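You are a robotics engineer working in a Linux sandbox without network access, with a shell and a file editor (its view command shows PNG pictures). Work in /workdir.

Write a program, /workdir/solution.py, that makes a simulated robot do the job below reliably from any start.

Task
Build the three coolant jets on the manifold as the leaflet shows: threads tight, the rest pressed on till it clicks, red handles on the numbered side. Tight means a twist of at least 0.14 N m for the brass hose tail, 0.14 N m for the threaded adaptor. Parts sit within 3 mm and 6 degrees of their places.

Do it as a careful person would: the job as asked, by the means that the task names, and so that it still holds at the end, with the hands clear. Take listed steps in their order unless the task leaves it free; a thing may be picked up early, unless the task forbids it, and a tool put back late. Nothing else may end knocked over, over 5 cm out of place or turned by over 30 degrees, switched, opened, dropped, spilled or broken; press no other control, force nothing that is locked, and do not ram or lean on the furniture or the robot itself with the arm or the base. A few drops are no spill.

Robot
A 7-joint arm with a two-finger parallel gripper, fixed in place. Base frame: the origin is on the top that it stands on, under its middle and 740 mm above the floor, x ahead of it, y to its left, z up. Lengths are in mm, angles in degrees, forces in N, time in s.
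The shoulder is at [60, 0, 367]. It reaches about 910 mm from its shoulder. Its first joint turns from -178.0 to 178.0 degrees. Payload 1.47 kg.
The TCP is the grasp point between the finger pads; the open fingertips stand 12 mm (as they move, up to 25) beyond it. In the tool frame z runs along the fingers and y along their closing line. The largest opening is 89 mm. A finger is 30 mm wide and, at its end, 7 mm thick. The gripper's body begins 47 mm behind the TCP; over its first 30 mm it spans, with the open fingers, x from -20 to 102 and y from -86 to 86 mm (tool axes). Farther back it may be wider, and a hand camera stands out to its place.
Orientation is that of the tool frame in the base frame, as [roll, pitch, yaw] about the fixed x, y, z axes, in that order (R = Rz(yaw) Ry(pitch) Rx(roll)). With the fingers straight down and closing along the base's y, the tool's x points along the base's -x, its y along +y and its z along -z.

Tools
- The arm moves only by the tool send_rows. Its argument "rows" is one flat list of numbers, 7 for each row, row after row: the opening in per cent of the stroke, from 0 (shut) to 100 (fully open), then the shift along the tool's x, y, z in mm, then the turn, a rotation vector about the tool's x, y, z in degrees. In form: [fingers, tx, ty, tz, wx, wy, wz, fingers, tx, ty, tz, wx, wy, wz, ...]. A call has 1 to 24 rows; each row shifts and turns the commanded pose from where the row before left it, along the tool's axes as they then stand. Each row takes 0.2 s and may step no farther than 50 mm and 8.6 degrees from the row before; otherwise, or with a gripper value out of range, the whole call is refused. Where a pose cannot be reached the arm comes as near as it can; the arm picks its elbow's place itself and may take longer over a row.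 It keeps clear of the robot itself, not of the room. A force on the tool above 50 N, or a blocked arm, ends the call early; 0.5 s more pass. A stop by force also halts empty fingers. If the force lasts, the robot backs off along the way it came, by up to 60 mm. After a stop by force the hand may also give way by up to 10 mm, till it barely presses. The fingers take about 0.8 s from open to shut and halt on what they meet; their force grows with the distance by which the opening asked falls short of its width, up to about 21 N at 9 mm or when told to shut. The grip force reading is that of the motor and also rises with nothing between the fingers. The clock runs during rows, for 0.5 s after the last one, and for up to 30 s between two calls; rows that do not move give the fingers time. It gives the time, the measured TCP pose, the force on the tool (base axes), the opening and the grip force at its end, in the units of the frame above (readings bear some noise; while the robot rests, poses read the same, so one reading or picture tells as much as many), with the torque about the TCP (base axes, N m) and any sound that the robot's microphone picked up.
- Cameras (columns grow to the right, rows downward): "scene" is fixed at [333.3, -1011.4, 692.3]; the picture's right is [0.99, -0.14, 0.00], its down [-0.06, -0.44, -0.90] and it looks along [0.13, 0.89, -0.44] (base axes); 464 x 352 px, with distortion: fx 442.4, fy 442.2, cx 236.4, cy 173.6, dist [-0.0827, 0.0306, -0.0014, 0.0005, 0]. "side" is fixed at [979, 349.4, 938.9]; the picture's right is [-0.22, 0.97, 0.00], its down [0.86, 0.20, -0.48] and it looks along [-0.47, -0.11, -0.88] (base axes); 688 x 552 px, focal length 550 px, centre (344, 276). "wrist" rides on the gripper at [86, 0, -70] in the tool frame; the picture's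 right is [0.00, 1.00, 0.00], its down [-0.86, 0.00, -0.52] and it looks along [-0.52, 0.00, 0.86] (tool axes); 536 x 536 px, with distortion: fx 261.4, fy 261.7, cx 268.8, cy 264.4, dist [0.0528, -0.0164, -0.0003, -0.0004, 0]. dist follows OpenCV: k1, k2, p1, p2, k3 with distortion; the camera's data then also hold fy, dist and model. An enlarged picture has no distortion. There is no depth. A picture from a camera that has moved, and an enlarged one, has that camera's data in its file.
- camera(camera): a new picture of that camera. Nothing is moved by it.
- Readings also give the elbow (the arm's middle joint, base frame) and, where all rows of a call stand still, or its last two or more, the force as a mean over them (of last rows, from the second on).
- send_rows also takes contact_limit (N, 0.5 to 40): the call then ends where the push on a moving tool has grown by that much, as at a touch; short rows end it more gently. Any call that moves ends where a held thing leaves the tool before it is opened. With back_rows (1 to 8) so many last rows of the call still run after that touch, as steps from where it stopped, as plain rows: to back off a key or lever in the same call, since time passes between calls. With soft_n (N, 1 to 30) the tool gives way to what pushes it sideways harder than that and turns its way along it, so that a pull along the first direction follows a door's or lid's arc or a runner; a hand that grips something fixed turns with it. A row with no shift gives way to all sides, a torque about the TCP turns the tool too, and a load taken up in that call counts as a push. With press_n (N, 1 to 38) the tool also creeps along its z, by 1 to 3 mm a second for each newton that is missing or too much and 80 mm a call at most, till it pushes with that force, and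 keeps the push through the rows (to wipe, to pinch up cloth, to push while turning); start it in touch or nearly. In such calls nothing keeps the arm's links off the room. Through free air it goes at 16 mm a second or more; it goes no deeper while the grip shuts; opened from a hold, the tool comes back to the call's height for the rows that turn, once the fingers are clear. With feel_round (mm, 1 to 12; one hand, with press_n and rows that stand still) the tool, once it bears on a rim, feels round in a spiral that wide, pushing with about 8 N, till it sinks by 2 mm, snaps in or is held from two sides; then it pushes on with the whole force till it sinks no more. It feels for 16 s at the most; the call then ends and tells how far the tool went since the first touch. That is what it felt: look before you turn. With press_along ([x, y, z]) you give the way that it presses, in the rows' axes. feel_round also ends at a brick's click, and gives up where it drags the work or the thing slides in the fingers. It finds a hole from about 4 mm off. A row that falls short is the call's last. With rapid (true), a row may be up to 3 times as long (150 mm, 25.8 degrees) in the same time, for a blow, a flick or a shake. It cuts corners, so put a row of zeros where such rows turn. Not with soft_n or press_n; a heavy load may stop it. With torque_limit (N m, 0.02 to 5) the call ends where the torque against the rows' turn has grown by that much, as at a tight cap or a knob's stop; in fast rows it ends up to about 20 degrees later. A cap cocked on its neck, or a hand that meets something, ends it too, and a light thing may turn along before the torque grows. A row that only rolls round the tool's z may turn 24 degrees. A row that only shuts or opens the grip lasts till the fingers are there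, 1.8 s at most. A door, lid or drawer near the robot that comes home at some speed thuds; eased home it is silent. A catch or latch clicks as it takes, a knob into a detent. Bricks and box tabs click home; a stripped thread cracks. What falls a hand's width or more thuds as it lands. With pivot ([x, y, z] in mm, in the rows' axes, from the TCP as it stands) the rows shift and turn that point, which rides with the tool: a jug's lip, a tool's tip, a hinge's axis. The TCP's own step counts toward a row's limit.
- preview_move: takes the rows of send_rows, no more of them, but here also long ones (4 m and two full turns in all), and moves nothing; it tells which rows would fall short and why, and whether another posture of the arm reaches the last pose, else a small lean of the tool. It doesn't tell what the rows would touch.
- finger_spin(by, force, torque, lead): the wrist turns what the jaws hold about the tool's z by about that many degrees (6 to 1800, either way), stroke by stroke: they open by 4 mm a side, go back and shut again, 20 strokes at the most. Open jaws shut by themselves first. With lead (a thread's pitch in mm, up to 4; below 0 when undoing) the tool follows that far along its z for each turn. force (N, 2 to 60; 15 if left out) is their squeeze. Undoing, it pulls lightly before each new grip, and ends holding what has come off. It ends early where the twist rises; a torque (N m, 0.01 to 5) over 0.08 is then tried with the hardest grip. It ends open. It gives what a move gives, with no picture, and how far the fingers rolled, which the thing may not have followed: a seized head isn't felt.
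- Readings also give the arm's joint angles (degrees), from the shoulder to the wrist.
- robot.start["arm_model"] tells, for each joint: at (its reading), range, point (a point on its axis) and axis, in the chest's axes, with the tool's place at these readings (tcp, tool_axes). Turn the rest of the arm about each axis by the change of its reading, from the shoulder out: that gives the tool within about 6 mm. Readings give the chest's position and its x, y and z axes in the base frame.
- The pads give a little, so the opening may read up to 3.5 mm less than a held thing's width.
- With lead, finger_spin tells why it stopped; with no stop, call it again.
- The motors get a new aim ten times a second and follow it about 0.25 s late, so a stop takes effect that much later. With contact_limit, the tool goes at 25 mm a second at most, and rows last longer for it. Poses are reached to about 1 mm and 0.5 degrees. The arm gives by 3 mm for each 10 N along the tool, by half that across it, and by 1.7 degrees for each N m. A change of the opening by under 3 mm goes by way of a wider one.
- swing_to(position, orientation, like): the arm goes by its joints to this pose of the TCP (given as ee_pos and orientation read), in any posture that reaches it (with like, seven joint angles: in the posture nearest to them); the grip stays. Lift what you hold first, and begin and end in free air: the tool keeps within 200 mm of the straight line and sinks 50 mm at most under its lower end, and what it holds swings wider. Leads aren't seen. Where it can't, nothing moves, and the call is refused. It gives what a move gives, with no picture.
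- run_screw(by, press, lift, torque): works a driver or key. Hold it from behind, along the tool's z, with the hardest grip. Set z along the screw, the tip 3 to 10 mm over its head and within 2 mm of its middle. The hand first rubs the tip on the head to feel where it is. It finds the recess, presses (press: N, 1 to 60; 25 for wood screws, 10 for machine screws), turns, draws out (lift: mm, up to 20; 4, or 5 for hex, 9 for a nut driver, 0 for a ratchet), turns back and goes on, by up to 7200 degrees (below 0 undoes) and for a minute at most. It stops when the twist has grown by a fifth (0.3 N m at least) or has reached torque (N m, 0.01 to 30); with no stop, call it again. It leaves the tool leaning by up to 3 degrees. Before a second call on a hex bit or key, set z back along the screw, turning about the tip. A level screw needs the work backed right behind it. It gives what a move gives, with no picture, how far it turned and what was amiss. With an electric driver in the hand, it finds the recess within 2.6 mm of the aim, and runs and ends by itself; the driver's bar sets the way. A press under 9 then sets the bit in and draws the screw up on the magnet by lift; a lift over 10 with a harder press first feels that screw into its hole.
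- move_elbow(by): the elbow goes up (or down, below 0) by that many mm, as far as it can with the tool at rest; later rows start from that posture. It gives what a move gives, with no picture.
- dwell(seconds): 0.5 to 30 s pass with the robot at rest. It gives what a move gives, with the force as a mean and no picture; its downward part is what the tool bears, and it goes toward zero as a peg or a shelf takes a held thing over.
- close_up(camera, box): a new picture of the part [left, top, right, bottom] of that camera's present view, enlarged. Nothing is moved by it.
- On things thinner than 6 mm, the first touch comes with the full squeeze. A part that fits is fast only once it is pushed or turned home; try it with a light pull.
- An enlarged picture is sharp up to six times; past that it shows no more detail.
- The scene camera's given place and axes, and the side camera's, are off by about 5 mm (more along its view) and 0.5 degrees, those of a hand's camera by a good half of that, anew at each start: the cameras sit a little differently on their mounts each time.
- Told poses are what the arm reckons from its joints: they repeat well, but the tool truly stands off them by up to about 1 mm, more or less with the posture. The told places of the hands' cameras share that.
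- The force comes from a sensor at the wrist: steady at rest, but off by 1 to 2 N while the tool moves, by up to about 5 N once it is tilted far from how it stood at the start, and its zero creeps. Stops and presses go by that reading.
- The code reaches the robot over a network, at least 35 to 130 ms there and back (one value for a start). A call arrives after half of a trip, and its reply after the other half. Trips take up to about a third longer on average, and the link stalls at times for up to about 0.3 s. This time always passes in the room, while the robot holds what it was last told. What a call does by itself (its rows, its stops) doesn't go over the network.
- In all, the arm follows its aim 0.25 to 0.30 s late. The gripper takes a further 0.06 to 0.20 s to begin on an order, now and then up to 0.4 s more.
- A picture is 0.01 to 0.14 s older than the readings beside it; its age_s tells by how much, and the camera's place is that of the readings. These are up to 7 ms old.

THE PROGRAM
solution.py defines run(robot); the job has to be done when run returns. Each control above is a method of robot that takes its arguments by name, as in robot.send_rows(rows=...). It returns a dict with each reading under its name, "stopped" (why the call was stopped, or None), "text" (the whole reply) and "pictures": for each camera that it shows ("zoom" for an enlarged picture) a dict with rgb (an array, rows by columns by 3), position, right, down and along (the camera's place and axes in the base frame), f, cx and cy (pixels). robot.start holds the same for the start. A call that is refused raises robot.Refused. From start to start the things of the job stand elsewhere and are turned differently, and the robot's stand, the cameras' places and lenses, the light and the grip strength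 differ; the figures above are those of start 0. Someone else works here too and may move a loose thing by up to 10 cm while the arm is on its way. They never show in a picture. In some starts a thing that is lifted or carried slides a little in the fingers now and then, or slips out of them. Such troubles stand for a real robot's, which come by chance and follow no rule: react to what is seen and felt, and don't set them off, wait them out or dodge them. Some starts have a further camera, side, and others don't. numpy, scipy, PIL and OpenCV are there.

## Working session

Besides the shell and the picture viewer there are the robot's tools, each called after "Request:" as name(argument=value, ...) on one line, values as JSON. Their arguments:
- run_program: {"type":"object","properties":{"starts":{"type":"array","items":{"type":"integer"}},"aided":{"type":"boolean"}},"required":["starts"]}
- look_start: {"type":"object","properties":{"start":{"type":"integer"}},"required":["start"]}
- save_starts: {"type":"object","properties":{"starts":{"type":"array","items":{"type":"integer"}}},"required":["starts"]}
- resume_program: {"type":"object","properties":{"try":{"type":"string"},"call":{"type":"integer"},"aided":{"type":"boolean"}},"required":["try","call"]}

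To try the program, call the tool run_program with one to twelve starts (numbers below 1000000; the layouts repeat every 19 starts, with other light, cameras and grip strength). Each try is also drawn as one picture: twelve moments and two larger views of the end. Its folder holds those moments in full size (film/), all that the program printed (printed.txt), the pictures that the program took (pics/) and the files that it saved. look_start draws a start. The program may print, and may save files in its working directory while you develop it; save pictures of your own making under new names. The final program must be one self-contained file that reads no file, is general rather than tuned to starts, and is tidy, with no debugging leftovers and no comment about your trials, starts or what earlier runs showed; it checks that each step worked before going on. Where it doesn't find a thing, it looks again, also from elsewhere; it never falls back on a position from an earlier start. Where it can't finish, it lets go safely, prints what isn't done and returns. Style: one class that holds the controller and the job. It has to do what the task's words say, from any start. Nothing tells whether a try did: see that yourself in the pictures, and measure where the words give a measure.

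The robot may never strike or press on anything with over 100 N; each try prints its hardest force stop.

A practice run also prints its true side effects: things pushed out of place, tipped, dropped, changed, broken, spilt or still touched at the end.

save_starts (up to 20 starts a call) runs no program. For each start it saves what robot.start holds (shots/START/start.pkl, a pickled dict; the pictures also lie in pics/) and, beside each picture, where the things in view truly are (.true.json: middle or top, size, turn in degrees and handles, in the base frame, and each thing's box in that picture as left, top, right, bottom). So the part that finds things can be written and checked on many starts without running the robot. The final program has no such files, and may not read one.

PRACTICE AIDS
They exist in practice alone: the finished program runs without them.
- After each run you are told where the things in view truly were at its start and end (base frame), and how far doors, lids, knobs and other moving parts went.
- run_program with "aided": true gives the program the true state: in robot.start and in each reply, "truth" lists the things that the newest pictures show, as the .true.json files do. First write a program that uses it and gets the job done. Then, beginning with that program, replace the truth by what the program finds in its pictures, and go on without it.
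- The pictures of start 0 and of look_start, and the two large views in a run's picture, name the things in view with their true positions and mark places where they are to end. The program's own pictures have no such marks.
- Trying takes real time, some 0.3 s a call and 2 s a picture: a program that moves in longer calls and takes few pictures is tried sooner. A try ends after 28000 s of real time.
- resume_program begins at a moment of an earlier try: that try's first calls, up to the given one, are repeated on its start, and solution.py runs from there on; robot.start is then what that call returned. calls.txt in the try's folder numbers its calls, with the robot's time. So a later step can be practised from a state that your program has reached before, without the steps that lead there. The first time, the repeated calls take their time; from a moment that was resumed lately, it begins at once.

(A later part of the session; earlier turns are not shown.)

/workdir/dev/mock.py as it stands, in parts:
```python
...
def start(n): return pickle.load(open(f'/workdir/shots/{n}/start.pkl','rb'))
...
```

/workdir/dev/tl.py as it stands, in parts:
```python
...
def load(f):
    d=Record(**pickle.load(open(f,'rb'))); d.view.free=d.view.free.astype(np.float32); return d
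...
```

```bash
cd /workdir/dev/src; cat 60_survey.py 65_map.py; cat ../wrap.py ../sol_dev.py
```

```text
    # Finding the manifold and the fixed things

    def find_manifold(self):
        bars = [bar for picture in self.robot.start["pictures"].values()
                for bar in green_bars(make_view(picture), self.shoulder)]
        bars.sort(key=lambda bar: -bar[0])
        self.take_posture(np.clip(self.bearing(bars[0][1]), -75, 75) if bars else 0.0)
        for sideways in (0, 60, -60, 120, -120, None):
            for _, middle, yaw in bars[:4]:
                view = self.look(middle, 230, 480)
                if view is None:
                    continue
                poses = [(middle, turn(2, yaw + by)) for by in np.arange(-15, 15.1, 1.5)]
                fit = seek(view, MANIFOLD, poses, 90, spacing=6, grain=1.8)[0]
                fit = refine(view, MANIFOLD, fit.foot, fit.axes, np.eye(3), [UP], 4, (6, 4, 2.5, 1.5))
                if fit.score > 0.45:
                    return fit, view
            if sideways is not None:
                self.move(np.r_[self.pose[:3], self.bearing(self.tcp) + 180 + sideways, 10])
                bars = green_bars(self.snap(self.tcp * [1, 1, 0], 2000), self.shoulder)
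        return None, None

    def calibrate(self, fit, views):
        """Fits the manifold's place and the error of the camera's mount to several views together."""
        def manifold(values):
            return np.r_[values[:2], 0], turn(2, values[2])

        def errors(values):
            foot, axes = manifold(values)
            parts = [((project(self.aim(view, values[3:]), edges.points @ axes.T + foot) - found)
                      * edges.normals).sum(1) * np.sqrt(weights * len(weights)) / scale_at(view, foot)
                     for view, (edges, found, weights) in zip(views, observed)]
            return np.concatenate(parts + [values[3:] * [0.1, 0.1, 0.1, 2, 2, 2]])

        values = np.r_[fit.foot[:2], heading(fit.axes[:, 0]), self.mount_error]
        foot, axes = manifold(values)
        fits = []
        for view in views:
            rough = seek(view, MANIFOLD, [(foot, axes)], 14, spacing=4, grain=1.2)[0]
            fits.append(refine(view, MANIFOLD, rough.foot, axes, np.eye(3), [UP], 4, (4, 3, 2, 1.2)))
        for reach in (1.5, 1.2, 1.0):
            observed = []
            for view, each in zip(views, fits):
                edges = contour(view, MANIFOLD, each.foot, each.axes, 4)
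                observed.append((edges, *nearest_edges(view, edges, 1.0, 1.5 + reach * scale_at(view, foot))))
            values = least_squares(errors, values, loss="soft_l1", f_scale=0.4).x
            errors(values)
            foot, axes = manifold(values)
            fits = [Record(form=MANIFOLD, foot=foot, axes=axes)] * len(views)
        self.mount_error = values[3:]
        return fits[0]

    @staticmethod
    def lettering(view, manifold, side):
        """How strongly the block's long face on this side (1 or -1) shows dark signs under the ports."""
        along, z = np.meshgrid(np.arange(-14, 14, 0.5), np.arange(13, 31, 0.5))
        contrasts = []
        for x, _, _ in MANIFOLD.rings:
            face = np.dstack([along + x, np.full(z.shape, side * 18.7), z])
            pixels = project(view, face @ manifold.axes.T + manifold.foot)
            if in_sight(view, pixels).all():
                patch = cv2.GaussianBlur(sample(tone(view.rgb).mean(2), pixels), (0, 0), 1)
                contrasts.append(np.median(patch) - np.percentile(patch, 3))
        return np.median(contrasts) if contrasts else 0.0

    def find_leaflet(self):
        """Finds the leaflet, and bars the room behind it and beyond the work for the hand and the arm."""
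        foot, axes = self.manifold.foot, self.manifold.axes
        poses = [(foot + axes[:, 1] * 190, axes @ turn(2, by) @ turn(0, LEAFLET.lean)) for by in np.arange(-24, 24.1, 2)]
        for sideways in (0, 25, -25):
            yaws = heading(axes[:, 1]) + sideways + np.array([0, 20, -20, 40, -40])
            view = self.look(foot + axes @ [0, 230, 80], 330, 480, yaws, (0, 10, -15), 28)
            if view is None:
                continue
            fit = seek(view, LEAFLET, poses, 130, spacing=8, grain=2.5)[0]
            fit = refine(view, LEAFLET, fit.foot, fit.axes, np.eye(3)[:2], [UP], 6, (12, 8, 5, 3))
            if fit.score > 0.4:
                self.leaflet = fit
                self.fixtures.append(solid(fit.foot + fit.axes @ [0, 150, -70], (215, 156, 72), fit.axes))
                depth = (fit.foot - foot) @ axes[:, 1] + 200
                break
        else:
            depth = 150
        along = (self.shoulder - foot) @ axes[:, 0]
        self.bounds = [solid(foot + axes @ [0, depth + 200, 0], (2000, 200, 2000), axes)]
        self.bounds += [solid(foot + axes[:, 0] * side * (max(590, side * along + 250) + 200), (200, 2000, 2000), axes)
                        for side in (1, -1)]

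    def find_fixtures(self):
        """Finds the manifold, its numbered side, and the strip and the leaflet beside it."""
        fit, first = self.find_manifold()
        if fit is None:
            return False
        close = {}
        for side, end in ((1, 1), (1, -1), (-1, -1), (-1, 1)):
            yaws = heading(fit.axes[:, 0]) + side * 90 + np.array([0, 20, -20, 40, -40, 60, -60])
            middle = fit.foot * [1, 1, 0] + fit.axes[:, 0] * end * 85 + UP * 25
            close[side, end] = self.look(middle, 90, 200, yaws, (0, -10, 10, 25), 29)
        close = {place: view for place, view in close.items() if view}
        if len(close) < 2:
            return False
        manifold = self.calibrate(fit, [first, *close.values()])
        if sum(side * (self.lettering(view, manifold, -side) - 0.2) for (side, _), view in close.items()) < 0:
            manifold.axes = manifold.axes @ turn(2, 180)
        self.manifold = manifold
        self.fixtures = solids_of(manifold)
        poses = [(manifold.foot - manifold.axes[:, 1] * 100, manifold.axes @ turn(2, by)) for by in range(-12, 13, 2)]
        strip = seek(first, STRIP, poses, 60, spacing=5, grain=1.8)[0]
        strip = refine(first, STRIP, strip.foot, strip.axes, np.eye(3)[:2], [UP], 4, (5, 3, 2, 1.5))
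        if strip.score > 0.4:
            self.strip = strip
            self.fixtures += solids_of(strip)
        self.ports = [Record(place=manifold.foot + manifold.axes @ [x, 0, z], parts=[]) for x, z, _ in MANIFOLD.rings]
        self.find_leaflet()
        return True


    # Keeping track of the loose parts

    def on_manifold(self, place):
        """A place in the manifold's own frame."""
        return (place - self.manifold.foot) @ self.manifold.axes

    def supports(self, place, margin):
        """The heights of the topmost surfaces within a margin of a place."""
        slack = {0.0: -np.inf}
        for thing in filter(None, (self.manifold, self.strip)):
            own = (place - thing.foot) @ thing.axes
            slack.update({high: (abs(own[:2]) - corners.max(0)).max() for corners, _, high in thing.form.prisms})
        floor = max(z for z in slack if slack[z] < -margin)
        return [z for z in slack if z >= floor and slack[z] < margin]

    def identify(self, view, pixel):
        """The part that shows at a pixel, standing or lying, if there is one."""
        place = on_plane(view, pixel, 24.0)
        forms = likely_shapes(view, pixel, scale_at(view, place))
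        best = Record(score=0.0)
        for fitter, rise, sure in ((fit_standing, 24.0, 0.7), (fit_lying, 12.0, 1.0)):
            for form in forms:
                for z in self.supports(place, 18):
                    fit = fitter(view, form, on_plane(view, pixel, z + rise) - UP * rise, 15)
                    if fit.score > best.score and z == max(self.supports(middle_of(fit), 5)) and colour_fits(view, fit):
                        best = fit
            if best.score > sure:
                break
        return best if best.score > 0.5 and wholly_shown(view, best) else None

    def parts_in(self, view, known=()):
        """The loose parts that a view shows, other than the known ones."""
        plate = self.fixtures[0]
        known = [*known, *self.built]
        hidden = covered(view, [corners_of(body) for body in STAND + self.fixtures if body is not plate])
        for part in known:
            hidden |= silhouette(view, part)
        scale = scale_at(view, on_plane(view, np.array(hidden.shape[::-1]) / 2, 20.0))
        hidden = widened(hidden | (view.free < 1), 2 * scale)
        parts = []
        for pixel in busy_spots(view, scale, hidden):
            along, across, _ = self.on_manifold(on_plane(view, pixel, 24.0))
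            if hidden[int(pixel[1]), int(pixel[0])] > 1 or abs(along) > 560 or not -240 < across < 400:
                continue
            part = self.identify(view, pixel)
            if part and all(length(middle_of(part) - middle_of(other)) > 18 for other in parts + known):
                parts.append(part)
                hidden[widened(silhouette(view, part), 3 * scale) > 0] = 2
        return parts

    def sees(self, view, places):
        """Which places on the bench a view shows so well that a part there would be found."""
        around = np.array([[18, 0, 0], [-18, 0, 0], [0, 18, 0], [0, -18, 0], [0, 0, 52]])
        shown = in_sight(view, project(view, places[:, None] + around)).all(1) & (places @ view.axes[:, 2] > view.eye @ view.axes[:, 2])
        return shown & ~blocked(view.eye, places + UP * 12, self.screens)

    def notice(self, view):
        """Brings what is known of the loose parts up to date with a view."""
        held = [self.in_world(self.held, view)] if self.held else []
        kept, confirmed = [], []
        for part in self.loose:
            if wholly_shown(view, part):
                fit = fit_standing(view, part.form, part.foot, 6) if standing(part) else Record(score=0)
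                if fit.score > 0.68 and colour_fits(view, fit):
                    confirmed.append(fit)
                    continue
            kept.append(part)
        found = confirmed + self.parts_in(view, confirmed + held)
        for part in found:
            part.view = view
        for part in kept:
            if not any(length(middle_of(part) - middle_of(other)) < 22 for other in found):
                if not self.sees(view, (middle_of(part) * [1, 1, 0])[None])[0]:
                    found.append(part)
        self.loose = found

    def lacking(self):
        """The shapes of which fewer parts are known than the job needs."""
        known = self.loose + self.built + [self.held] * bool(self.held)
        return [form for form, ports in STEPS if sum(part.form is form for part in known) < len(ports)]

    def search(self, near):
        """Looks over the bench, from a place outward, till no part is lacking or all has been seen twice."""
        cells = np.stack(np.meshgrid(np.arange(-500, 501, 25), np.arange(-200, 301, 25), 0), -1).reshape(-1, 3)
        cells = cells @ self.manifold.axes.T + self.manifold.foot
        column = cells[:, None] + UP * np.array([[20], [45], [70]])
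        cells = cells[(distances(column, STAND + self.fixtures).min(1) > 10) & (self.radius(cells) < 900)]
        for half, distance, tilts in ((190, 400, (13, 0, 28, -15, -28, 45)), (130, 300, (-10, 30, 13, -28, 45))):
            unseen = cells
            while self.lacking() and len(unseen):
                crowd = (length(cells[:, None] - unseen) < half * 0.9).sum(1)
                target = cells[np.argmax(crowd * np.exp(-length(cells - near) / 500))]
                view = self.look(target + UP * 15, half, distance, tilts=tilts)
                left = unseen
                if view:
                    self.notice(view)
                    left = unseen[~self.sees(view, unseen)]
                if len(left) == len(unseen):
                    hard = unseen[length(unseen - target).argmin()]
                    view = self.look(hard + UP * 15, 100, 280, tilts=tilts)
                    if view:
                        self.notice(view)
                    left = unseen[length(unseen - hard) > 70]
                unseen = left
import sys,pickle,time,os
sys.path.insert(0,'/workdir/dev')
import core
from core import *
LOG=open('log.txt','a')
def log(*a): print(*a,file=LOG,flush=True)
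core.print=lambda *a: (log('>>>',*a),print(*a) if not str(a[0]).startswith('Trying') else None)
np.set_printoptions(precision=1,suppress=True,linewidth=200)
def slim(t): return None if t is None else Record(**{k:(v.name if k=='form' else v) for k,v in vars(t).items() if k not in('view','fit')})
def lean(ax): return round(float(np.degrees(np.arccos(min(1,ax[2,2])))),1)
T0=time.time()
FORMS={f.name:f for f in (TAIL,ADAPTOR,VALVE,GREY,GREEN,NOZZLE)}; FORMS.update(m=MANIFOLD,s=STRIP,l=LEAFLET)
class Dev(JetBuilder):
    nview=0; ncall=0; truth=None; verbose=False
    def call(s,control,**k):
        j0=s.joints; r=super().call(control,**k); s.ncall+=1
        if control in('finger_spin','swing_to'): log('   ',control,j0.round(),'->',s.joints.round(),s.state['elbow'],'t',s.state['time'])
        if r.get('truth') and r['pictures']: s.truth=r['truth']
        if control=='preview_move' and 'would fall short' in r['text']: log('   preview:',r['text'][:160].replace('\n','|'))
        if r['stopped'] or 'heard' in r['text'] or control=='finger_spin' or (s.verbose and 'contact_limit' in k):
            log('   #%d'%s.ncall,control,r.get('ee_pos'),r.get('ft_force'),r.get('finger_gap'),[l[:170] for l in r['text'].split('\n') if not l.startswith(('time','ee_pos','orient','ft_','finger_gap','gripper_f','joint','elbow','chest','mean force','stops so far','force, mean'))])
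        return r
    def snap(s,target,half,fingers=True):
        v=super().snap(target,half,fingers); s.nview+=1; v.n=s.nview
        pickle.dump(dict(view=Record(**{**vars(v),'free':v.free.astype(np.uint8)}),truth=s.truth,target=target,half=half,manifold=s.manifold,call=s.ncall,mount=s.mount,error=s.mount_error,held=slim(s.held),gap=s.state['finger_gap'],loose=[slim(p) for p in s.loose],built=[[slim(p) for p in q.parts] for q in s.ports]),open('v%03d.pkl'%s.nview,'wb'))
        return v
    def err(s,p):
        if not s.truth: return ''
        c=middle_of(p)-(p.axes[:,1]*3.5 if p.form is VALVE else 0)
        t=min((t for t in s.truth if t['name']==p.form.name),key=lambda t:length(t['centre']-c),default=None)
        return '' if t is None else 'err %s yaw %.0f/%s tilt %s/%s'%(c-t['centre'],heading(p.axes[:,0]),t['yaw'],lean(p.axes),t['tilt'])
    def find_fixtures(s):
        ok=super().find_fixtures(); m=s.manifold
        if ok: log('man',m.foot,heading(m.axes[:,0]).round(2),s.mount_error.round(2).tolist(),'strip',s.strip and round(s.strip.score,2),'leaflet',s.leaflet and round(s.leaflet.score,2)); pickle.dump((m,s.strip,s.leaflet,s.mount_error),open('fix.pkl','wb'))
        return ok
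    def search(s,near):
        n=s.nview; super().search(near); log('search v%d..%d loose %d lacking %s'%(n+1,s.nview,len(s.loose),[f.name for f in s.lacking()]))
    def add(s,port,form):
        n=[p is port for p in s.ports].index(True); s.spin_from=(-90,-30,30,-60)[n]; s.save()
        log('==',form.name,n,'#%d t=%.0f real=%.0f'%(s.ncall,s.state['time'],time.time()-T0)); return super().add(port,form)
    def approach(s,part):
        g=super().approach(part); s.last=(g,part); return g
    def pick(s,part):
        super().pick(part); g,p=s.last
        log(' pick v%d #%d'%(s.nview,s.ncall),p.foot,round(getattr(p,'score',0),2),s.err(p),'| pose',g.pose[3:],'gt',g.grip.tilt,'direct' if s.held.direct else 'RELAY','gap',s.held.width,'foot',s.held.foot)
    def check_held(s,view):
        f=s.held.foot.copy(); sc=super().check_held(view)
        log(' held v%d %.2f'%(view.n,sc),'moved',s.held.foot-f,s.err(s.in_world(s.held,view))); return sc
    def put_down(s):
        super().put_down(); log(' put #%d'%s.ncall,s.loose[-1].foot)
    def check_top(s,port):
        r=super().check_top(port); p=port.parts[-1]
        log(' top v%d #%d'%(s.nview,s.ncall),None if r is None else (round(float(r),1),round(p.fit.score,2),p.fit.foot-p.foot,s.err(p))); return r
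    def save(s):
        class P(pickle.Pickler):
            def persistent_id(_,o):
                if isinstance(o,Record):
                    if hasattr(o,'cache') and o is not s.lens: return 'view'
                    return next((k for k,f in FORMS.items() if f is o),None)
        d={k:v for k,v in vars(s).items() if k not in('robot','grips','skins','state','last')}
        P(open('ck%03d.pkl'%s.ncall,'wb')).dump(d)
def resumed(robot,run,call):
    class U(pickle.Unpickler):
        def persistent_load(_,k): return FORMS.get(k)
    s=Dev.__new__(Dev); vars(s).update(U(open('/workdir/runs/%s/ck%03d.pkl'%(run,call),'rb')).load())
    s.robot=robot; s.state=robot.start; s.skins={}; s.grips={f.name:grips_of(f) for f,_ in STEPS}
    if 'ee_pos' not in s.state: s.call('dwell',seconds=.5)
    return s
def go_on(s):
    for k,(form,numbers) in enumerate(STEPS):
        for n in numbers:
            if len(s.ports[n].parts)<max(k,1) and not s.add(s.ports[n],form): log('FAILED'); return
import sys
sys.path.insert(0,'/workdir/dev')
from wrap import *
def run(robot):
    s=Dev(robot); s.verbose=True; t=time.time()
    s.run()
    log('real',time.time()-t,'sim',s.state['time'])
```

```bash
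cd /workdir; cat dev/mock.py; ls runs; ls runs/014_start0 | head -30; nproc; free -g
```

```text
from t_b import *
import json,core,os
np.set_printoptions(precision=1,suppress=True,linewidth=200)
def layout(n):
    T={}
    for f in glob.glob(f'/workdir/shots/{n}/pics/*.true.json'):
        j=json.load(open(f)); j=j if isinstance(j,list) else j.get('things',j)
        for t in j: T[(t['name'],tuple(t['centre']))]=t
    return list(T.values())
def start(n): return pickle.load(open(f'/workdir/shots/{n}/start.pkl','rb'))
if not os.path.exists('mans.pkl'):
    M={}
    for n in range(19):
        st=start(n); bars=sorted([b for p in st['pictures'].values() for b in green_bars(make_view(p),np.array([60,0,367.]))],key=lambda b:-b[0])
        _,mid,yaw=bars[0]; yaw=round(yaw/45)*45.
        if (level(yaw)@(mid-[60,0,0])<0)!=(n==13): yaw+=180
        M[n]=(mid,wrap(yaw))
    for r in glob.glob('/workdir/runs/011_*'):
        m=pickle.load(open(r+'/fix.pkl','rb'))[0]; M[int(r.split('start')[1])%19]=(m.foot,heading(m.axes[:,0]))
    pickle.dump(M,open('mans.pkl','wb'))
MANS=pickle.load(open('mans.pkl','rb'))
class Robot:
    class Refused(Exception): pass
    def __init__(s,n): s.start=start(n)
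class Mock(JetBuilder):
    """planning only: moves are perfect, pictures tell the truth"""
    def __init__(s,n):
        super().__init__(Robot(n)); s.state=dict(s.state); s.notes=[]
        foot,yaw=MANS[n]; ax=turn(2,yaw); s.manifold=Record(form=MANIFOLD,foot=foot,axes=ax); s.strip=Record(form=STRIP,foot=foot-ax[:,1]*98.8,axes=ax)
        lf=Record(foot=foot+ax@[10,200,0],axes=ax@turn(0,60))
        s.fixtures=solids_of(s.manifold)+solids_of(s.strip)+[solid(lf.foot+lf.axes@[0,150,-70],(215,156,72),lf.axes)]
        along=(s.shoulder-foot)@ax[:,0]
        s.bounds=[solid(foot+ax@[0,600,0],(2000,200,2000),ax)]+[solid(foot+ax[:,0]*side*(max(590,side*along+250)+200),(200,2000,2000),ax) for side in (1,-1)]
        s.ports=[Record(place=foot+ax@[x,0,z],parts=[]) for x,z,_ in MANIFOLD.rings]
        for t,j in zip(true_things(layout(n)),layout(n)):
            if t.axes is None: t.axes=turn(2,44.5)@turn(1,97); t.foot=t.c-t.axes[:,2]*23.3
            s.loose.append(t)
        s.bench=ConvexHull(np.vstack([points_of(t) for t in (s.manifold,*s.loose)])[:,:2]).equations
        s.take_posture(s.bearing(foot))
    def put(s,pose,joints):
        s.state.update({'ee_pos':pose[:3].copy(),'orientation':Rotation.from_matrix(tool_axes(pose)).as_euler('xyz',degrees=True),'joint angles':joints})
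    def reckon(s,*a): pass
    def take_posture(s,b):
        s.notes.append('POSTURE')
        pose=np.r_[(s.shoulder+400*level(b))[:2],400,b+180,10]; s.put(pose,s.plain_joints(pose))
    def move(s,*poses,step=45,**k):
        poses=np.array([s.pose,*poses])
        poses[1:,3]-=360*round((poses[1,3]-poses[0,3])/360)
        d=in_steps(poses,25,7); tr=follow(s.model,s.joints,d,5)
        if tr is None: return 'IK'
        s.put(d[-1],tr[0][-1])
    def set_gap(s,gap):
        s.state['finger_gap']=gap if gap else s.last.grip.width
    def approach(s,part):
        s.last=super().approach(part); return s.last
    def pick(s,part):
        t=time.time(); super().pick(part); g=s.last
        if not s.held.direct or time.time()-t>2: s.notes.append('%s r%.0f gt%d t%d %.0fs'%(part.form.name[-7:],s.radius(part.foot),g.grip.tilt,g.pose[4],time.time()-t))
    def allowed(s,p): return True
    def snap(s,*a,**k): return Record(tcp=s.tcp,tool=s.axes)
    def notice(s,v): pass
    def check_held(s,v): return 1
    def search(s,n): pass
    def set_in(s,p): s.reach(p)
    def press_on(s,p): s.reach(p)
    def secure(s,port): port.parts[-1].foot=s.seat(port,len(port.parts)-1)
    def call(s,*a,**k): return {}
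    def recover(s,p): pass
def play(n):
    s=Mock(n); s.notes=[]; t=time.time()
    core.refine=lambda v,f,foot,axes,*a,**k: Record(score=0)
    core.print=lambda m: s.notes.append(m)
    ok=all(s.add(s.ports[k],form) for form,ks in STEPS for k in ks)
    out=[]; [out.append(x) for x in s.notes if x not in out]
    print(n,'OK' if ok else 'FAIL','%.0fs'%(time.time()-t),out,flush=True); return s
if __name__=='__main__':
    for n in (map(int,sys.argv[1:]) if sys.argv[1:] else range(19)): play(n)
002_start0
003_start8
004_start0
005_start0
006_start0
007_start0
008_start0
009_start0
010_start0
010_start13
011_start20
011_start21
011_start23
011_start26
011_start27
011_start30
011_start31
011_start32
011_start34
011_start36
012_start0
013_start0
014_start0
014_start27
calls.txt
ck041.pkl
film
film.png
fix.pkl
log.txt
pics
printed.txt
solution.py
v001.pkl
v002.pkl
v003.pkl
v004.pkl
v005.pkl
v006.pkl
v007.pkl
v008.pkl
v009.pkl
v010.pkl
v011.pkl
v012.pkl
v013.pkl
v014.pkl
v015.pkl
2
               total        used        free      shared  buff/cache   available
Mem:               3           0           3           0           0           3
Swap:              0           0           0
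```

```bash
cd /workdir; cut -c1-330 runs/014_start0/log.txt | head -30; sed -n 38,70p runs/014_start0/calls.txt | cut -c1-260
```

```text
    swing_to [-98. -53.  64. 123.  46.  88. 132.] -> [ 37. -22.   0. 136.  -0.  56.   0.] [11.0, -36.9, 657.9] t 7.7
man [386.5 244.7   0. ] 45.09 [0.36, -1.85, -5.7, -0.07, 0.27, -0.21] strip 0.93 leaflet 0.74
search v7..12 loose 16 lacking []
== brass hose tail 0 #41 t=112 real=139
   #48 send_rows [273.5, 298.4, 37.2] [0.4, -0.2, 0.0] 46.0 []
 pick v13 #50 [273.  299.1   0. ] 0.91 err [1.  1.1 0.3] yaw 17/-43.0 tilt 0.0/0 | pose [226.9   0. ] gt 0 direct gap 24.6 foot [ 0.1 -0.  37.2]
 held v14 0.68 moved [-1.7  0.6 -0.4] err [0.5 0.6 0.5] yaw -75/-135.0 tilt 0.6/0
   #55 send_rows [313.0, 170.6, 73.1] [0.3, -0.3, 1.1] 24.6 ["stopped in row 4: the force on the tool changed by as much as was asked; the commanded pose now lies on the row's line, as far along as the tool got"]
   #56 send_rows [311.2, 170.0, 67.6] [1.2, -0.2, 0.1] 24.6 ['the tool went since the first touch: [-2.0, -0.7, -5.4]', 'stopped in row 4: it sank and bears again, or is held from two sides; the commanded pose is now the measured one']
 top v15 #59 (5.1, 0.87, array([-0.7,  0. , -0.9]), 'err [1.4 0.3 1.4] yaw 45/-135.0 tilt 0.0/0')
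>>> Trying again, as send_rows was refused: row 1 steps farther than a row can; nothing moved.
>>> Trying again, as send_rows was refused: row 1 steps farther than a row can; nothing moved.
>>> Trying again, as send_rows was refused: row 1 steps farther than a row can; nothing moved.
>>> Trying again, as send_rows was refused: row 1 steps farther than a row can; nothing moved.
>>> Trying again, as send_rows was refused: row 1 steps farther than a row can; nothing moved.
>>> Trying again, as send_rows was refused: row 1 steps farther than a row can; nothing moved.
>>> Trying again, as send_rows was refused: row 1 steps farther than a row can; nothing moved.
>>> Trying again, as send_rows was refused: row 1 steps farther than a row can; nothing moved.
>>> Trying again, as send_rows was refused: row 1 steps farther than a row can; nothing moved.
>>> Trying again, as send_rows was refused: row 1 steps farther than a row can; nothing moved.
>>> Not done: the brass hose tail at port IN, and all that follows.
real 171.2033884525299 sim 172.9
38 102.5 s close_up
39 106.9 s preview_move
40 112.1 s send_rows
41 112.2 s close_up
42 127.1 s send_rows
43 127.2 s preview_move
44 130.6 s send_rows
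45 130.7 s close_up
46 131.8 s preview_move
47 133.3 s send_rows
48 136.8 s send_rows
49 138.0 s send_rows
50 139.8 s send_rows
51 139.9 s preview_move
52 144.0 s send_rows
53 144.1 s close_up
54 145.5 s send_rows
55 147.0 s send_rows
56 153.9 s send_rows
57 155.2 s send_rows
58 157.0 s send_rows
59 157.1 s close_up
60 158.7 s send_rows
61 163.7 s send_rows
62 164.5 s send_rows
63 165.6 s send_rows
64 166.5 s send_rows
65 167.4 s send_rows
66 168.4 s send_rows
67 169.3 s send_rows
68 170.2 s send_rows
69 171.1 s send_rows
70 172.0 s send_rows
```

```bash
cd /workdir; grep -v "^   #.*send_rows" runs/014_start27/log.txt | cut -c1-220 | tail -95
```

```text
>>> Trying again, as the hand was stopped: stopped in row 2: the arm was blocked (upper arm on something outside); the commanded pose is now the measured one.
    swing_to [111.  71. -89. 149.  83.  77. 176.] -> [ 23. -21.   0. 140.  -0.  51.  -0.] [10.1, -21.1, 660.1] t 249.5
search v23..22 loose 15 lacking []
 top v23 #115 (4.6, 0.92, array([ 0.5, -0.1,  0.4]), 'err [ 0.4 -0.4  0.9] yaw 45/165.0 tilt 0.0/0')
    finger_spin [  36.   16.  -14.  155.   22.   11. -134.] -> [ 33.  16. -11. 155.  17.   9.  21.] [175.0, 61.1, 635.0] t 344.4
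   #120 finger_spin [381.8, 99.2, 63.7] [0.1, 0.0, -0.1] 37.4 ['hardest press of base, trunk or arm so far: 62 N', 'fingers rolled: 1109.0', 'strokes: 8', 'stopped: the twist at the wrist rose to the torque asked for']
 top v24 #124 (0.5, 0.91, array([ 0.6, -0.1,  0.7]), 'err [ 0.4 -0.4  0.8] yaw 14/134.0 tilt 0.0/0')
== threaded adaptor 1 #124 t=352 real=319
 pick v25 #133 [621.4 216.4   0. ] 0.85 err [ 0.4 -0.6  0.2] yaw 45/165.0 tilt 0.0/0 | pose [254.9   0. ] gt 0 direct gap 24.8 foot [-0.4 -0.  36.5]
 held v26 0.73 moved [-0.6 -1.7 -0.5] err [ 1.  -0.8  0.7] yaw -75/45.0 tilt 0.9/1
>>> Trying again, as the hand was stopped: it fell short.
    swing_to [ 135.   31. -121.  130.   26.   68.   46.] -> [ 23. -21.   0. 140.   0.  51.  -0.] [10.0, -21.1, 659.7] t 406.3
search v27..26 loose 14 lacking []
 top v27 #146 (5.4, 0.93, array([ 0.3, -0.3,  0.7]), 'err [ 0.8 -0.8  1.6] yaw 45/45.0 tilt 0.0/0')
    finger_spin [ 26.  21.  -4. 143.   5.  16. -57.] -> [ 48.  24. -22. 141.  27.  19.  85.] [183.0, 109.0, 615.1] t 493.5
   #151 finger_spin [431.2, 148.8, 65.3] [0.3, -0.3, 0.0] 37.1 ['hardest press of base, trunk or arm so far: 62 N', 'fingers rolled: 1110.0', 'strokes: 8', 'stopped: the twist at the wrist rose to the torque asked for']
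 top v28 #155 (0.4, 0.91, array([ 0.4, -0. ,  1.9]), 'err [ 0.8 -0.8  0.6] yaw 7/7.0 tilt 0.0/0')
== threaded adaptor 2 #155 t=502 real=440
 pick v29 #164 [691.7 222.    0. ] 0.84 err [-0.3 -1.   0.2] yaw 27/27.0 tilt 0.0/0 | pose [176.8   0. ] gt 0 direct gap 24.8 foot [-0.3  0.  36.6]
 held v30 0.68 moved [-1.3 -1.6 -0.5] err [ 0.9 -0.4 -0. ] yaw -15/-16.0 tilt 1.1/1
 top v31 #173 (3.9, 0.75, array([ 0.4, -0.6,  1.1]), 'err [ 0.2 -0.2  0.1] yaw 45/-15.0 tilt 0.0/0')
    finger_spin [ 64.  36. -36. 126.  43.  30. -20.] -> [ 54.  33. -27. 127.  35.  26. 106.] [194.9, 148.1, 586.9] t 607.6
   #177 finger_spin [480.9, 198.1, 62.6] [0.4, 0.0, 0.4] 37.4 ['hardest press of base, trunk or arm so far: 62 N', 'fingers rolled: 1041.0', 'strokes: 8', 'stopped: the twist at the wrist rose to the torque asked for']
 top v32 #181 (0.7, 0.78, array([-0.1, -0.2,  0.1]), 'err [ 0.2 -0.2  0.9] yaw 45/-15.0 tilt 0.0/0')
== threaded adaptor 3 #181 t=612 real=529
 pick v33 #190 [645.1 334.4   0. ] 0.81 err [ 0.1 -0.6  0.2] yaw 28/-32.0 tilt 0.0/0 | pose [177.9   0. ] gt 0 direct gap 24.8 foot [ 0.1 -0.  36.7]
 held v34 0.68 moved [-1.4 -1.7 -0.2] err [1.  0.5 0.5] yaw -15/-75.0 tilt 0.5/1
 top v35 #199 (3.6, 0.74, array([ 0.8, -0.9,  1.9]), 'err [ 0.6 -0.7 -0.2] yaw 45/-75.0 tilt 0.0/0')
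    finger_spin [ 25.  37.   3. 113.  -4.  30. -45.] -> [ 38.  38. -10. 112.  12.  32.  63.] [239.9, 130.0, 565.0] t 719.9
   #203 finger_spin [530.4, 248.0, 62.5] [0.9, -0.1, 0.3] 37.4 ['hardest press of base, trunk or arm so far: 62 N', 'fingers rolled: 1065.0', 'strokes: 8', 'stopped: the twist at the wrist rose to the torque asked for']
 top v36 #207 (0.4, 0.76, array([ 0.5, -0.8,  1.4]), 'err [ 0.6 -0.7  0.6] yaw 47/-74.0 tilt 0.0/0')
== coolant valve 1 #207 t=723 real=617
 pick v37 #216 [522.9   5.4   0. ] 0.77 err [ 1.6 -0.7  0.2] yaw -105/-106.0 tilt 0.0/0 | pose [-15.   0.] gt 0 direct gap 22.8 foot [-0.5 -0.  41.5]
 held v38 0.72 moved [ 0.5 -1.4 -1. ] err [ 0.4 -0.1  0.8] yaw 44/45.0 tilt 0.5/0
 top v39 #226 (0.2, 0.76, array([ 0.6, -0.7,  1.5]), 'err [ 0.3 -0.3  0.5] yaw 46/46.0 tilt 0.0/0')
== coolant valve 2 #226 t=757 real=654
 pick v40 #234 [580.5  57.5   0. ] 0.83 err [-0.4  0.7  0.2] yaw 38/37.0 tilt 0.0/0 | pose [128.1   0. ] gt 0 direct gap 22.8 foot [-0.2 -0.  40.8]
 held v41 0.74 moved [-1.  -1.3 -0.8] err [ 0.5 -0.4  1. ] yaw 43/44.0 tilt 0.4/0
 top v42 #243 (0.1, 0.78, array([ 0.6, -0.9,  1.7]), 'err [-0.3  0.4  0.3] yaw 47/46.0 tilt 0.0/0')
== coolant valve 3 #243 t=779 real=681
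 pick v43 #251 [264.7 105.9   0. ] 0.77 err [-0.5 -0.2  0.2] yaw 54/53.0 tilt 0.0/0 | pose [144.4   0. ] gt 0 direct gap 22.8 foot [ 0.3  0.1 40.3]
 held v44 0.73 moved [-1.2 -1.5 -0.8] err [0.4 0.2 1.3] yaw 43/44.0 tilt 0.7/1
 top v45 #260 (-0.3, 0.78, array([ 1. , -1. ,  2.3]), 'err [ 0.2 -0.  -0.1] yaw 47/46.0 tilt 0.0/0')
== long grey hose piece 1 #260 t=805 real=712
 pick v46 #269 [373.7   2.9   0. ] 0.77 err [ 0.7 -0.1  0.2] yaw 0/-66.0 tilt 0.0/0 | pose [180.   0.] gt 0 direct gap 25.9 foot [ 0.2 -0.  43.5]
 held v47 0.78 moved [-0.6 -1.3 -1.2] err [ 1.1 -1.4  1.5] yaw -45/-111.0 tilt 0.7/0
 top v48 #278 (0.0, 0.78, array([ 0.7, -0.9,  1.8]), 'err [ 0.8 -0.8  0.3] yaw 0/-111.0 tilt 0.0/0')
== long grey hose piece 2 #278 t=833 real=744
 pick v49 #286 [374.  -70.2   0. ] 0.82 err [ 1.  -0.2  0.2] yaw 0/-136.0 tilt 0.0/0 | pose [150.   0.] gt 0 direct gap 25.5 foot [-0.1  0.1 44.1]
 held v50 0.74 moved [-1.2 -1.3 -1.1] err [ 1.  -1.6  1.4] yaw -14/-151.0 tilt 0.6/0
 top v51 #295 (-0.1, 0.77, array([ 0.8, -1. ,  2. ]), 'err [ 0.2 -0.2  0.1] yaw 0/-151.0 tilt 0.0/0')
== long grey hose piece 3 #295 t=860 real=777
 pick v52 #303 [ 381.1 -128.5    0. ] 0.8 err [ 0.1 -0.5  0.2] yaw 0/-138.0 tilt 0.0/0 | pose [150.   0.] gt 0 direct gap 25.9 foot [-0.5 -0.  44. ]
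 held v53 0.75 moved [-1.2 -1.3 -1.2] err [ 1.3 -0.5  1. ] yaw -15/-153.0 tilt 0.9/0
 top v54 #312 (-0.1, 0.78, array([ 0.7, -1. ,  2.1]), 'err [ 0.6 -0.7  0.2] yaw 0/-153.0 tilt 0.0/0')
== short green hose piece 1 #312 t=886 real=803
 pick v56 #324 [386.5 183.4   0. ] 0.86 err [ 0.5 -0.6  0. ] yaw 0/-128.0 tilt 0.0/0 | pose [285.   0.] gt 0 RELAY gap 25.9 foot [-11.9   0.   26.9]
 held v57 0.88 moved [ 0.3 -1.3 -0.9] err [ 1.3 -0.6  0.6] yaw -110/122.0 tilt 0.6/0
 put #332 [394.1 -32.2   0. ]
 pick v58 #340 [422.2 307.2   0. ] 0.85 err [ 0.2 -0.8  0. ] yaw 0/-76.0 tilt 0.0/0 | pose [210.   0.] gt 0 direct gap 24.8 foot [ 0.2  0.  27.1]
 held v59 0.89 moved [-0.7 -1.3 -0.9] err [ 0.9 -1.5  0.7] yaw -75/-152.0 tilt 0.7/0
 top v60 #349 (0.5, 0.92, array([ 0.7, -0.8,  1.6]), 'err [ 0.8 -0.8  0.5] yaw 0/-152.0 tilt 0.0/0')
== short green hose piece 2 #349 t=952 real=873
 pick v61 #357 [394.7 -33.7   0. ] 0.85 err [0.7 0.3 0. ] yaw 0/122.0 tilt 0.0/0 | pose [180.   0.] gt 0 direct gap 25.9 foot [ 0.1  0.  26.3]
 held v62 0.91 moved [-0.9 -1.3 -1. ] err [ 0.9 -1.5  0.7] yaw -45/77.0 tilt 0.9/0
 top v63 #366 (0.0, 0.9, array([ 0.8, -1.1,  2.1]), 'err [ 0.2 -0.2  0. ] yaw 0/76.0 tilt 0.0/0')
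== short green hose piece 3 #366 t=978 real=898
    swing_to [-31.  -1.  56. 117.   1.  63.  70.] -> [ 23. -21.   1. 140.   0.  51.  -0.] [10.0, -20.8, 659.8] t 982.3
 pick v64 #376 [696.8 400.5   0. ] 0.9 err [ 0.8 -0.5  0. ] yaw 0/69.0 tilt 0.0/0 | pose [210.  12.] gt 12 RELAY gap 24.8 foot [-12.1   0.   28. ]
 held v65 0.79 moved [-0.7 -1.3 -1.4] err [0.9 0.9 0.9] yaw 7/75.0 tilt 0.7/0
 put #383 [572.9 381.8   0. ]
 pick v66 #391 [574.1 380.    0. ] 0.88 err [ 0.1 -1.   0. ] yaw 0/75.0 tilt 0.0/0 | pose [210.   0.] gt 0 direct gap 25.5 foot [ 0.   0.  26.7]
 held v67 0.84 moved [-0.1 -1.3 -0.9] err [ 1.2 -1.   1.6] yaw -75/-1.0 tilt 0.8/0
 top v68 #400 (0.2, 0.91, array([ 0.8, -1. ,  2.1]), 'err [ 0.6 -0.7  0.2] yaw 0/-1.0 tilt 0.0/0')
== yellow nozzle 1 #400 t=1035 real=954
 pick v69 #408 [743.9 298.4   0. ] 0.92 err [-0.1 -0.6  0. ] yaw 0/-138.0 tilt 0.0/0 | pose [195.  12.] gt 12 RELAY gap 25.5 foot [-12.6  -0.   27. ]
 held v70 0.87 moved [ 0.2 -1.1 -0.5] err [ 0.8 -0.4  0.2] yaw 22/-116.0 tilt 0.8/1
 put #415 [572.9 382.    0. ]
 pick v71 #423 [574.2 380.8   0. ] 0.94 err [ 0.2 -0.2  0. ] yaw 0/-116.0 tilt 0.0/0 | pose [210.   0.] gt 0 direct gap 24.8 foot [ 0.  -0.  26.4]
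 held v72 0.88 moved [-0.5 -1.4 -0.4] err [ 0.6 -0.4  0.5] yaw -75/170.0 tilt 0.2/0
 top v73 #434 (0.0, 0.94, array([ 1.5, -1.6,  3.2]), 'err [ 0.8 -0.8  0.5] yaw 0/170.0 tilt 0.0/2')
== yellow nozzle 2 #434 t=1092 real=1029
 pick v74 #442 [806.4 277.1   0. ] 0.92 err [ 0.4 -0.9  0. ] yaw 0/147.0 tilt 0.0/0 | pose [195.  24.] gt 24 RELAY gap 25.5 foot [-12.9   0.   28.2]
 held v75 0.65 moved [-0.4 -1.2 -1. ] err [1.4 0.5 0.5] yaw 22/169.0 tilt 1.9/0
 put #449 [573.3 382.2   0. ]
 pick v76 #457 [574.8 380.7   0. ] 0.95 err [-0.2 -0.3  0. ] yaw 0/169.0 tilt 0.0/0 | pose [210.   0.] gt 0 direct gap 25.2 foot [ 0.4  0.1 26.7]
 held v77 0.85 moved [-0.8 -1.3 -0.4] err [ 0.8 -1.   0.6] yaw -75/94.0 tilt 0.3/0
 top v78 #467 (0.8, 0.93, array([ 0.2, -0.4,  0.7]), 'err [ 0.2 -0.2 -0.7] yaw 0/96.0 tilt 0.0/1')
== yellow nozzle 3 #467 t=1153 real=1120
search v79..79 loose 1 lacking []
 pick v80 #478 [484.1 373.6   0. ] 0.93 err [ 0.1 -1.4  0. ] yaw 0/-92.0 tilt 0.0/0 | pose [225.   0.] gt 0 direct gap 25.5 foot [-0.1  0.  26.6]
 held v81 0.89 moved [-0.3 -1.2 -0.6] err [ 0.7 -1.1  0.6] yaw -90/178.0 tilt 0.3/0
 top v82 #489 (1.4, 0.93, array([ 1.6, -1.3,  3.2]), 'err [ 0.6 -0.7  0.9] yaw 0/177.0 tilt 0.0/2')
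>>> The three jets are built.
real 1171.8573138713837 sim 1189.8
```

```bash
cd /workdir; python3 -c "
import pickle
s=pickle.load(open('shots/0/start.pkl','rb'))
print(s['arm_model']['range']); print(s['text'][:1500]); print(s.keys())"; grep -n "#13[0-9]\|#14[0-9]\|#9[0-9]\|#10[0-9]" runs/014_start27/log.txt | cut -c1-330; sed -n 130,146p runs/014_start27/calls.txt; head -30 runs/014_start27/log.txt | cut -c1-260
```

```text
[[-175.0, 175.0], [-116.0, 118.0], [-175.0, 175.0], [-3.0, 181.0], [-175.0, 175.0], [-95.0, 178.0], [-175.0, 175.0]]
time: 0.0
ee_pos: [458.5, -63.8, 356.9]
orientation: [-179.9, 0.0, -180.0]
ft_force: [0.0, 0.0, 0.0]
ft_torque: [0.0, 0.0, 0.0]
finger_gap: 88.9
gripper_force: 0.1
joint angles: [-97.5, -52.6, 64.5, 122.6, 45.8, 87.7, 132.0]
elbow: [136.2, 211.1, 563.1]
chest position: [0.0, 0.1, 367.1]
chest axes: [[1.0, 0.0002, 0.0], [-0.0002, 1.0, 0.0], [0.0, 0.0, 1.0]]
dict_keys(['stopped', 'text', 'time', 'ee_pos', 'orientation', 'ft_force', 'ft_torque', 'finger_gap', 'gripper_force', 'joint angles', 'elbow', 'chest position', 'chest axes', 'pictures', 'arm_model'])
20:   #93 send_rows [670.4, 159.7, 37.4] [0.5, 0.2, 0.3] 43.8 []
21: pick v19 #95 [670.2 159.4   0. ] 0.9 err [ 0.2 -0.6  0.3] yaw 45/-135.0 tilt 0.0/0 | pose [195.2   0. ] gt 0 direct gap 24.5 foot [-0.2 -0.1 37.5]
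23:   #100 send_rows [382.2, 97.5, 73.5] [0.9, 0.1, 0.6] 24.5 ["stopped in row 4: the force on the tool changed by as much as was asked; the commanded pose now lies on the row's line, as far along as the tool got"]
24:   #101 send_rows [381.7, 99.1, 67.6] [0.5, 0.1, 0.5] 24.5 ['the tool went since the first touch: [-0.4, 1.5, -5.6]', 'stopped in row 4: it sank and bears again, or is held from two sides; the commanded pose is now the measured one']
25: top v21 #104 (4.7, 0.88, array([-0.1,  0.1, -0.2]), 'err [ 0.4 -0.4  1. ] yaw 45/165.0 tilt 0.0/0')
26:   #107 send_rows [379.1, 105.8, 123.4] [0.3, 0.1, 0.0] 37.4 ['out of reach, approached as far as the arm can: row 1 (row 1: joint 7 at its end (1 is at the shoulder); short by 0.0 mm and 6.0 degrees)', 'the upper arm leant on something, up to 75 N', 'hardest press of base, trunk or arm so far: 62 N', 'stopped in row 2: the a
28:   #109 send_rows [378.3, 109.4, 124.3] [0.5, -0.1, -0.1] 44.4 ['the upper arm leant on something, up to 50 N', 'hardest press of base, trunk or arm so far: 62 N', 'stopped in row 1: the arm was blocked (upper arm on something outside); the commanded pose is now the measured one']
39:   #131 send_rows [621.7, 216.7, 36.5] [0.2, -0.2, 0.3] 45.5 ['hardest press of base, trunk or arm so far: 62 N']
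40: pick v25 #133 [621.4 216.4   0. ] 0.85 err [ 0.4 -0.6  0.2] yaw 45/165.0 tilt 0.0/0 | pose [254.9   0. ] gt 0 direct gap 24.8 foot [-0.4 -0.  36.5]
42:   #138 send_rows [430.6, 148.1, 71.4] [0.4, 0.2, 0.9] 24.8 ['hardest press of base, trunk or arm so far: 62 N', "stopped in row 5: the force on the tool changed by as much as was asked; the commanded pose now lies on the row's line, as far along as the tool got"]
44:   #143 send_rows [428.8, 150.4, 134.2] [0.4, -0.4, 0.1] 44.8 ['hardest press of base, trunk or arm so far: 62 N']
47: top v27 #146 (5.4, 0.93, array([ 0.3, -0.3,  0.7]), 'err [ 0.8 -0.8  1.6] yaw 45/45.0 tilt 0.0/0')
48:   #149 send_rows [433.0, 147.3, 97.5] [0.6, -0.6, 0.3] 37.4 ['hardest press of base, trunk or arm so far: 62 N']
130 361.6 s send_rows
131 365.0 s send_rows
132 366.7 s send_rows
133 368.5 s send_rows
134 368.5 s preview_move
135 373.3 s send_rows
136 373.3 s close_up
137 375.7 s send_rows
138 377.2 s send_rows
139 394.8 s send_rows
140 396.4 s send_rows
141 398.1 s send_rows
142 399.1 s send_rows
143 401.2 s send_rows
144 403.2 s send_rows
145 406.3 s swing_to
146 406.4 s close_up
    swing_to [  34.   -7.   -6.  124.   -1.   63. -151.] -> [ 24. -21.  -0. 140.  -0.  50.   0.] [10.1, -22.0, 659.9] t 8.1
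man [456.5 173.    0. ] 45.1 [0.24, 0.52, 0.66, -0.01, 0.18, -0.17] strip 0.91 leaflet 0.78
search v7..12 loose 16 lacking []
== brass hose tail 0 #42 t=98 real=127
   #49 send_rows [608.3, 309.5, 27.5] [0.2, -0.2, 0.1] 45.8 []
 pick v13 #51 [590.2 290.6  14.7] 0.59 err [1.4 0.3 0.9] yaw -86/133.0 tilt 94.5/95 | pose [226.   -4.5] gt 90 RELAY gap 28.7 foot [-25.   -0.1  15.2]
 held v14 0.68 moved [-3.7 -1.3  2.3] err [ 0.6 -3.8 -1.6] yaw -56/-177.0 tilt 99.6/97
   #56 send_rows [570.8, 411.7, 30.6] [0.1, 0.3, -0.7] 28.7 []
 put #58 [572.9 381.8  15.3]
   #64 send_rows [570.3, 413.8, 30.0] [0.4, -0.2, -0.1] 44.1 []
   #66 send_rows [572.7, 417.9, 56.2] [2.0, 0.6, 2.9] 0.0 ['stopped in row 3: the held thing left the tool; the commanded pose is now the measured one']
>>> Trying again, as the brass hose tail slipped out of the fingers.
   #69 send_rows [569.2, 414.5, 85.4] [0.3, -0.1, 0.1] 45.1 []
search v17..16 loose 16 lacking []
   #78 send_rows [573.4, 411.2, 31.2] [0.2, 0.0, 0.2] 45.1 []
 pick v17 #80 [579.2 381.9  14.1] 0.68 err [-0.3  0.6  0.3] yaw -84/-171.0 tilt 94.4/95 | pose [281.4 -24.4] gt 70.0 RELAY gap 28.0 foot [-20.2   0.   27.9]
 held v18 0.88 moved [-0.2 -1.2  0.5] err [ 0.5 -1.4  0.9] yaw 105/-135.0 tilt 3.1/4
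   #85 send_rows [674.6, 142.8, 30.9] [0.6, 0.5, 0.0] 27.6 []
 put #87 [668.9 159.6   0. ]
   #93 send_rows [670.4, 159.7, 37.4] [0.5, 0.2, 0.3] 43.8 []
 pick v19 #95 [670.2 159.4   0. ] 0.9 err [ 0.2 -0.6  0.3] yaw 45/-135.0 tilt 0.0/0 | pose [195.2   0. ] gt 0 direct gap 24.5 foot [-0.2 -0.1 37.5]
 held v20 0.68 moved [-1.5 -1.4 -0.3] err [0.3 0.2 0.9] yaw -15/165.0 tilt 1.1/0
   #100 send_rows [382.2, 97.5, 73.5] [0.9, 0.1, 0.6] 24.5 ["stopped in row 4: the force on the tool changed by as much as was asked; the commanded pose now lies on the row's line, as far along as the tool got"]
   #101 send_rows [381.7, 99.1, 67.6] [0.5, 0.1, 0.5] 24.5 ['the tool went since the first touch: [-0.4, 1.5, -5.6]', 'stopped in row 4: it sank and bears again, or is held from two sides; the commanded pose is now the measured one']
 top v21 #104 (4.7, 0.88, array([-0.1,  0.1, -0.2]), 'err [ 0.4 -0.4  1. ] yaw 45/165.0 tilt 0.0/0')
   #107 send_rows [379.1, 105.8, 123.4] [0.3, 0.1, 0.0] 37.4 ['out of reach, approached as far as the arm can: row 1 (row 1: joint 7 at its end (1 is at the shoulder); short by 0.0 mm and 6.0 degrees)', 'the upper arm leant on something, up to 75 N', 'hardest 
>>> Trying again, as the hand was stopped: stopped in row 2: the arm was blocked (upper arm on something outside); the commanded pose is now the measured one.
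   #109 send_rows [378.3, 109.4, 124.3] [0.5, -0.1, -0.1] 44.4 ['the upper arm leant on something, up to 50 N', 'hardest press of base, trunk or arm so far: 62 N', 'stopped in row 1: the arm was blocked (upper arm on something outside); the commanded pose is n
   #110 send_rows [376.2, 113.5, 125.3] [0.8, 0.0, 0.2] 44.4 ['the upper arm leant on something, up to 49 N', 'hardest press of base, trunk or arm so far: 62 N', 'stopped in row 1: the arm was blocked (upper arm on something outside); the commanded pose is now
    swing_to [111.  71. -89. 149.  83.  77. 176.] -> [ 23. -21.   0. 140.  -0.  51.  -0.] [10.1, -21.1, 660.1] t 249.5
```

```bash
cd /workdir/dev; cat tl.py t_g.py mont.py; sed -n 1,30p t_b.py
```

```text
import sys; sys.path.insert(0,'/workdir/dev')
from core import *
import pickle,time,glob
from mont import mont
np.set_printoptions(precision=2,suppress=True,linewidth=200)
def load(f):
    d=Record(**pickle.load(open(f,'rb'))); d.view.free=d.view.free.astype(np.float32); return d
def base(view): return (255*(view.rgb[...,::-1]/255.)**.7*(.6+.4*view.free[...,None])).astype(np.uint8).copy()
def draw(view,fit,im=None,col=(0,255,255),sp=None):
    im=base(view) if im is None else im
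    for q in contour(view,fit.form,fit.foot,fit.axes,sp or (2 if len(fit.form.profile) else 6)).pixels: cv2.circle(im,tuple((q*16).astype(int)),12,col,-1,cv2.LINE_AA,4)
    return im
from t_b import *
ims=[]
PORT=shape(rings=[(0,0,9.0)])
for n in (14,19):
    d=load('/workdir/runs/012_start0/v%03d.pkl'%n); v=d.view; s=JetBuilder.__new__(JetBuilder)
    s.held=d.held; s.held.form=FORMS[d.held.form]; im=base(v); ims.append(im.copy())
    draw(v,s.in_world(s.held,v),im,(255,255,0)); sc=s.check_held(v); draw(v,s.in_world(s.held,v),im); print(sc,s.held.foot,s.held.axes[:,2])
    m=d.manifold; place=m.foot+m.axes@[-105 if n==14 else -35,0,36]
    draw(v,Record(form=PORT,foot=place,axes=np.eye(3)),im,(255,255,0),2)
    f=refine(v,PORT,place,np.eye(3),np.eye(3)[:2],[]); print(f.score,f.foot,place); draw(v,f,im,(0,0,255),2); ims.append(im)
for n in (13,15): ims.append(base(load('/workdir/runs/012_start0/v%03d.pkl'%n).view))
mont(ims,3,500)
import sys,cv2,pickle,numpy as np
def load(f):
    if f.endswith('.pkl'): return list(pickle.load(open(f,'rb'))['pictures'].values())[0]['rgb'][...,::-1]
    return cv2.imread(f)
def mont(ims,n,s,out='/workdir/m1.png'):
    L=[]
    for i in ims:
        k=s/max(i.shape[:2]); j=cv2.resize(np.ascontiguousarray(i),None,fx=k,fy=k,interpolation=cv2.INTER_AREA)[:s,:s]; L.append(j)
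    h=max(j.shape[0] for j in L); w=max(j.shape[1] for j in L)
    o=np.zeros((h*(-(-len(L)//n)),w*n,3),np.uint8)
    for k,j in enumerate(L): o[k//n*h:k//n*h+j.shape[0],k%n*w:k%n*w+j.shape[1]]=j
    cv2.imwrite(out,o)
if __name__=='__main__': mont([load(f) for f in sys.argv[3:]],int(sys.argv[1]),int(sys.argv[2]))
from tl import *
FORMS={f.name:f for f in (TAIL,ADAPTOR,VALVE,GREY,GREEN,NOZZLE)}
def true_things(truth):
    out=[]
    for t in truth:
        f=FORMS.get(t['name'])
        if f is None: continue
        ax=turn(2,t['yaw']); c=np.array(t['centre'],float)
        if t['tilt']>20: out.append(Record(form=f,foot=c,axes=None,c=c)); continue
        foot=np.r_[c[:2],t['foot_top_z'][0]]
        if f is VALVE: foot=foot+ax[:,1]*3.5
        out.append(Record(form=f,foot=foot,axes=ax,c=foot+UP*f.height/2))
    return out
if __name__=='__main__':
    S={}; B=[]
    for f in sorted(glob.glob('/workdir/runs/011_*/v00[1-9].pkl')):
        d=load(f); v=d.view
        if f[-5] in '1234': continue
        sp,b=busy_spots(v,scale_at(v,d.target),1-v.free)
        for t in true_things(d.truth):
            if t.axes is None: continue
            p=project(v,t.c)
            if p.min()<25 or p.max()>510: continue
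            sh=shades(v,t)
            if sh: S.setdefault(t.form.name,[]).append(sh)
            k=length(sp-p).argmin(); B.append((b[k],length(sp[k]-p)/scale_at(v,t.c),len(sp),t.form.name,f[-20:]))
    for k,a in S.items(): print(k,len(a),np.percentile(a,[0,5,50,95,100],axis=0).T.round(2).tolist())
    B.sort(); print(*[(round(float(a),3),round(float(b),1),*c) for a,b,*c in B[:6]],sep='\n'); print(np.percentile([b[1] for b in B],[50,90,99,100]),np.percentile([b[2] for b in B],[50,90,100]))
```

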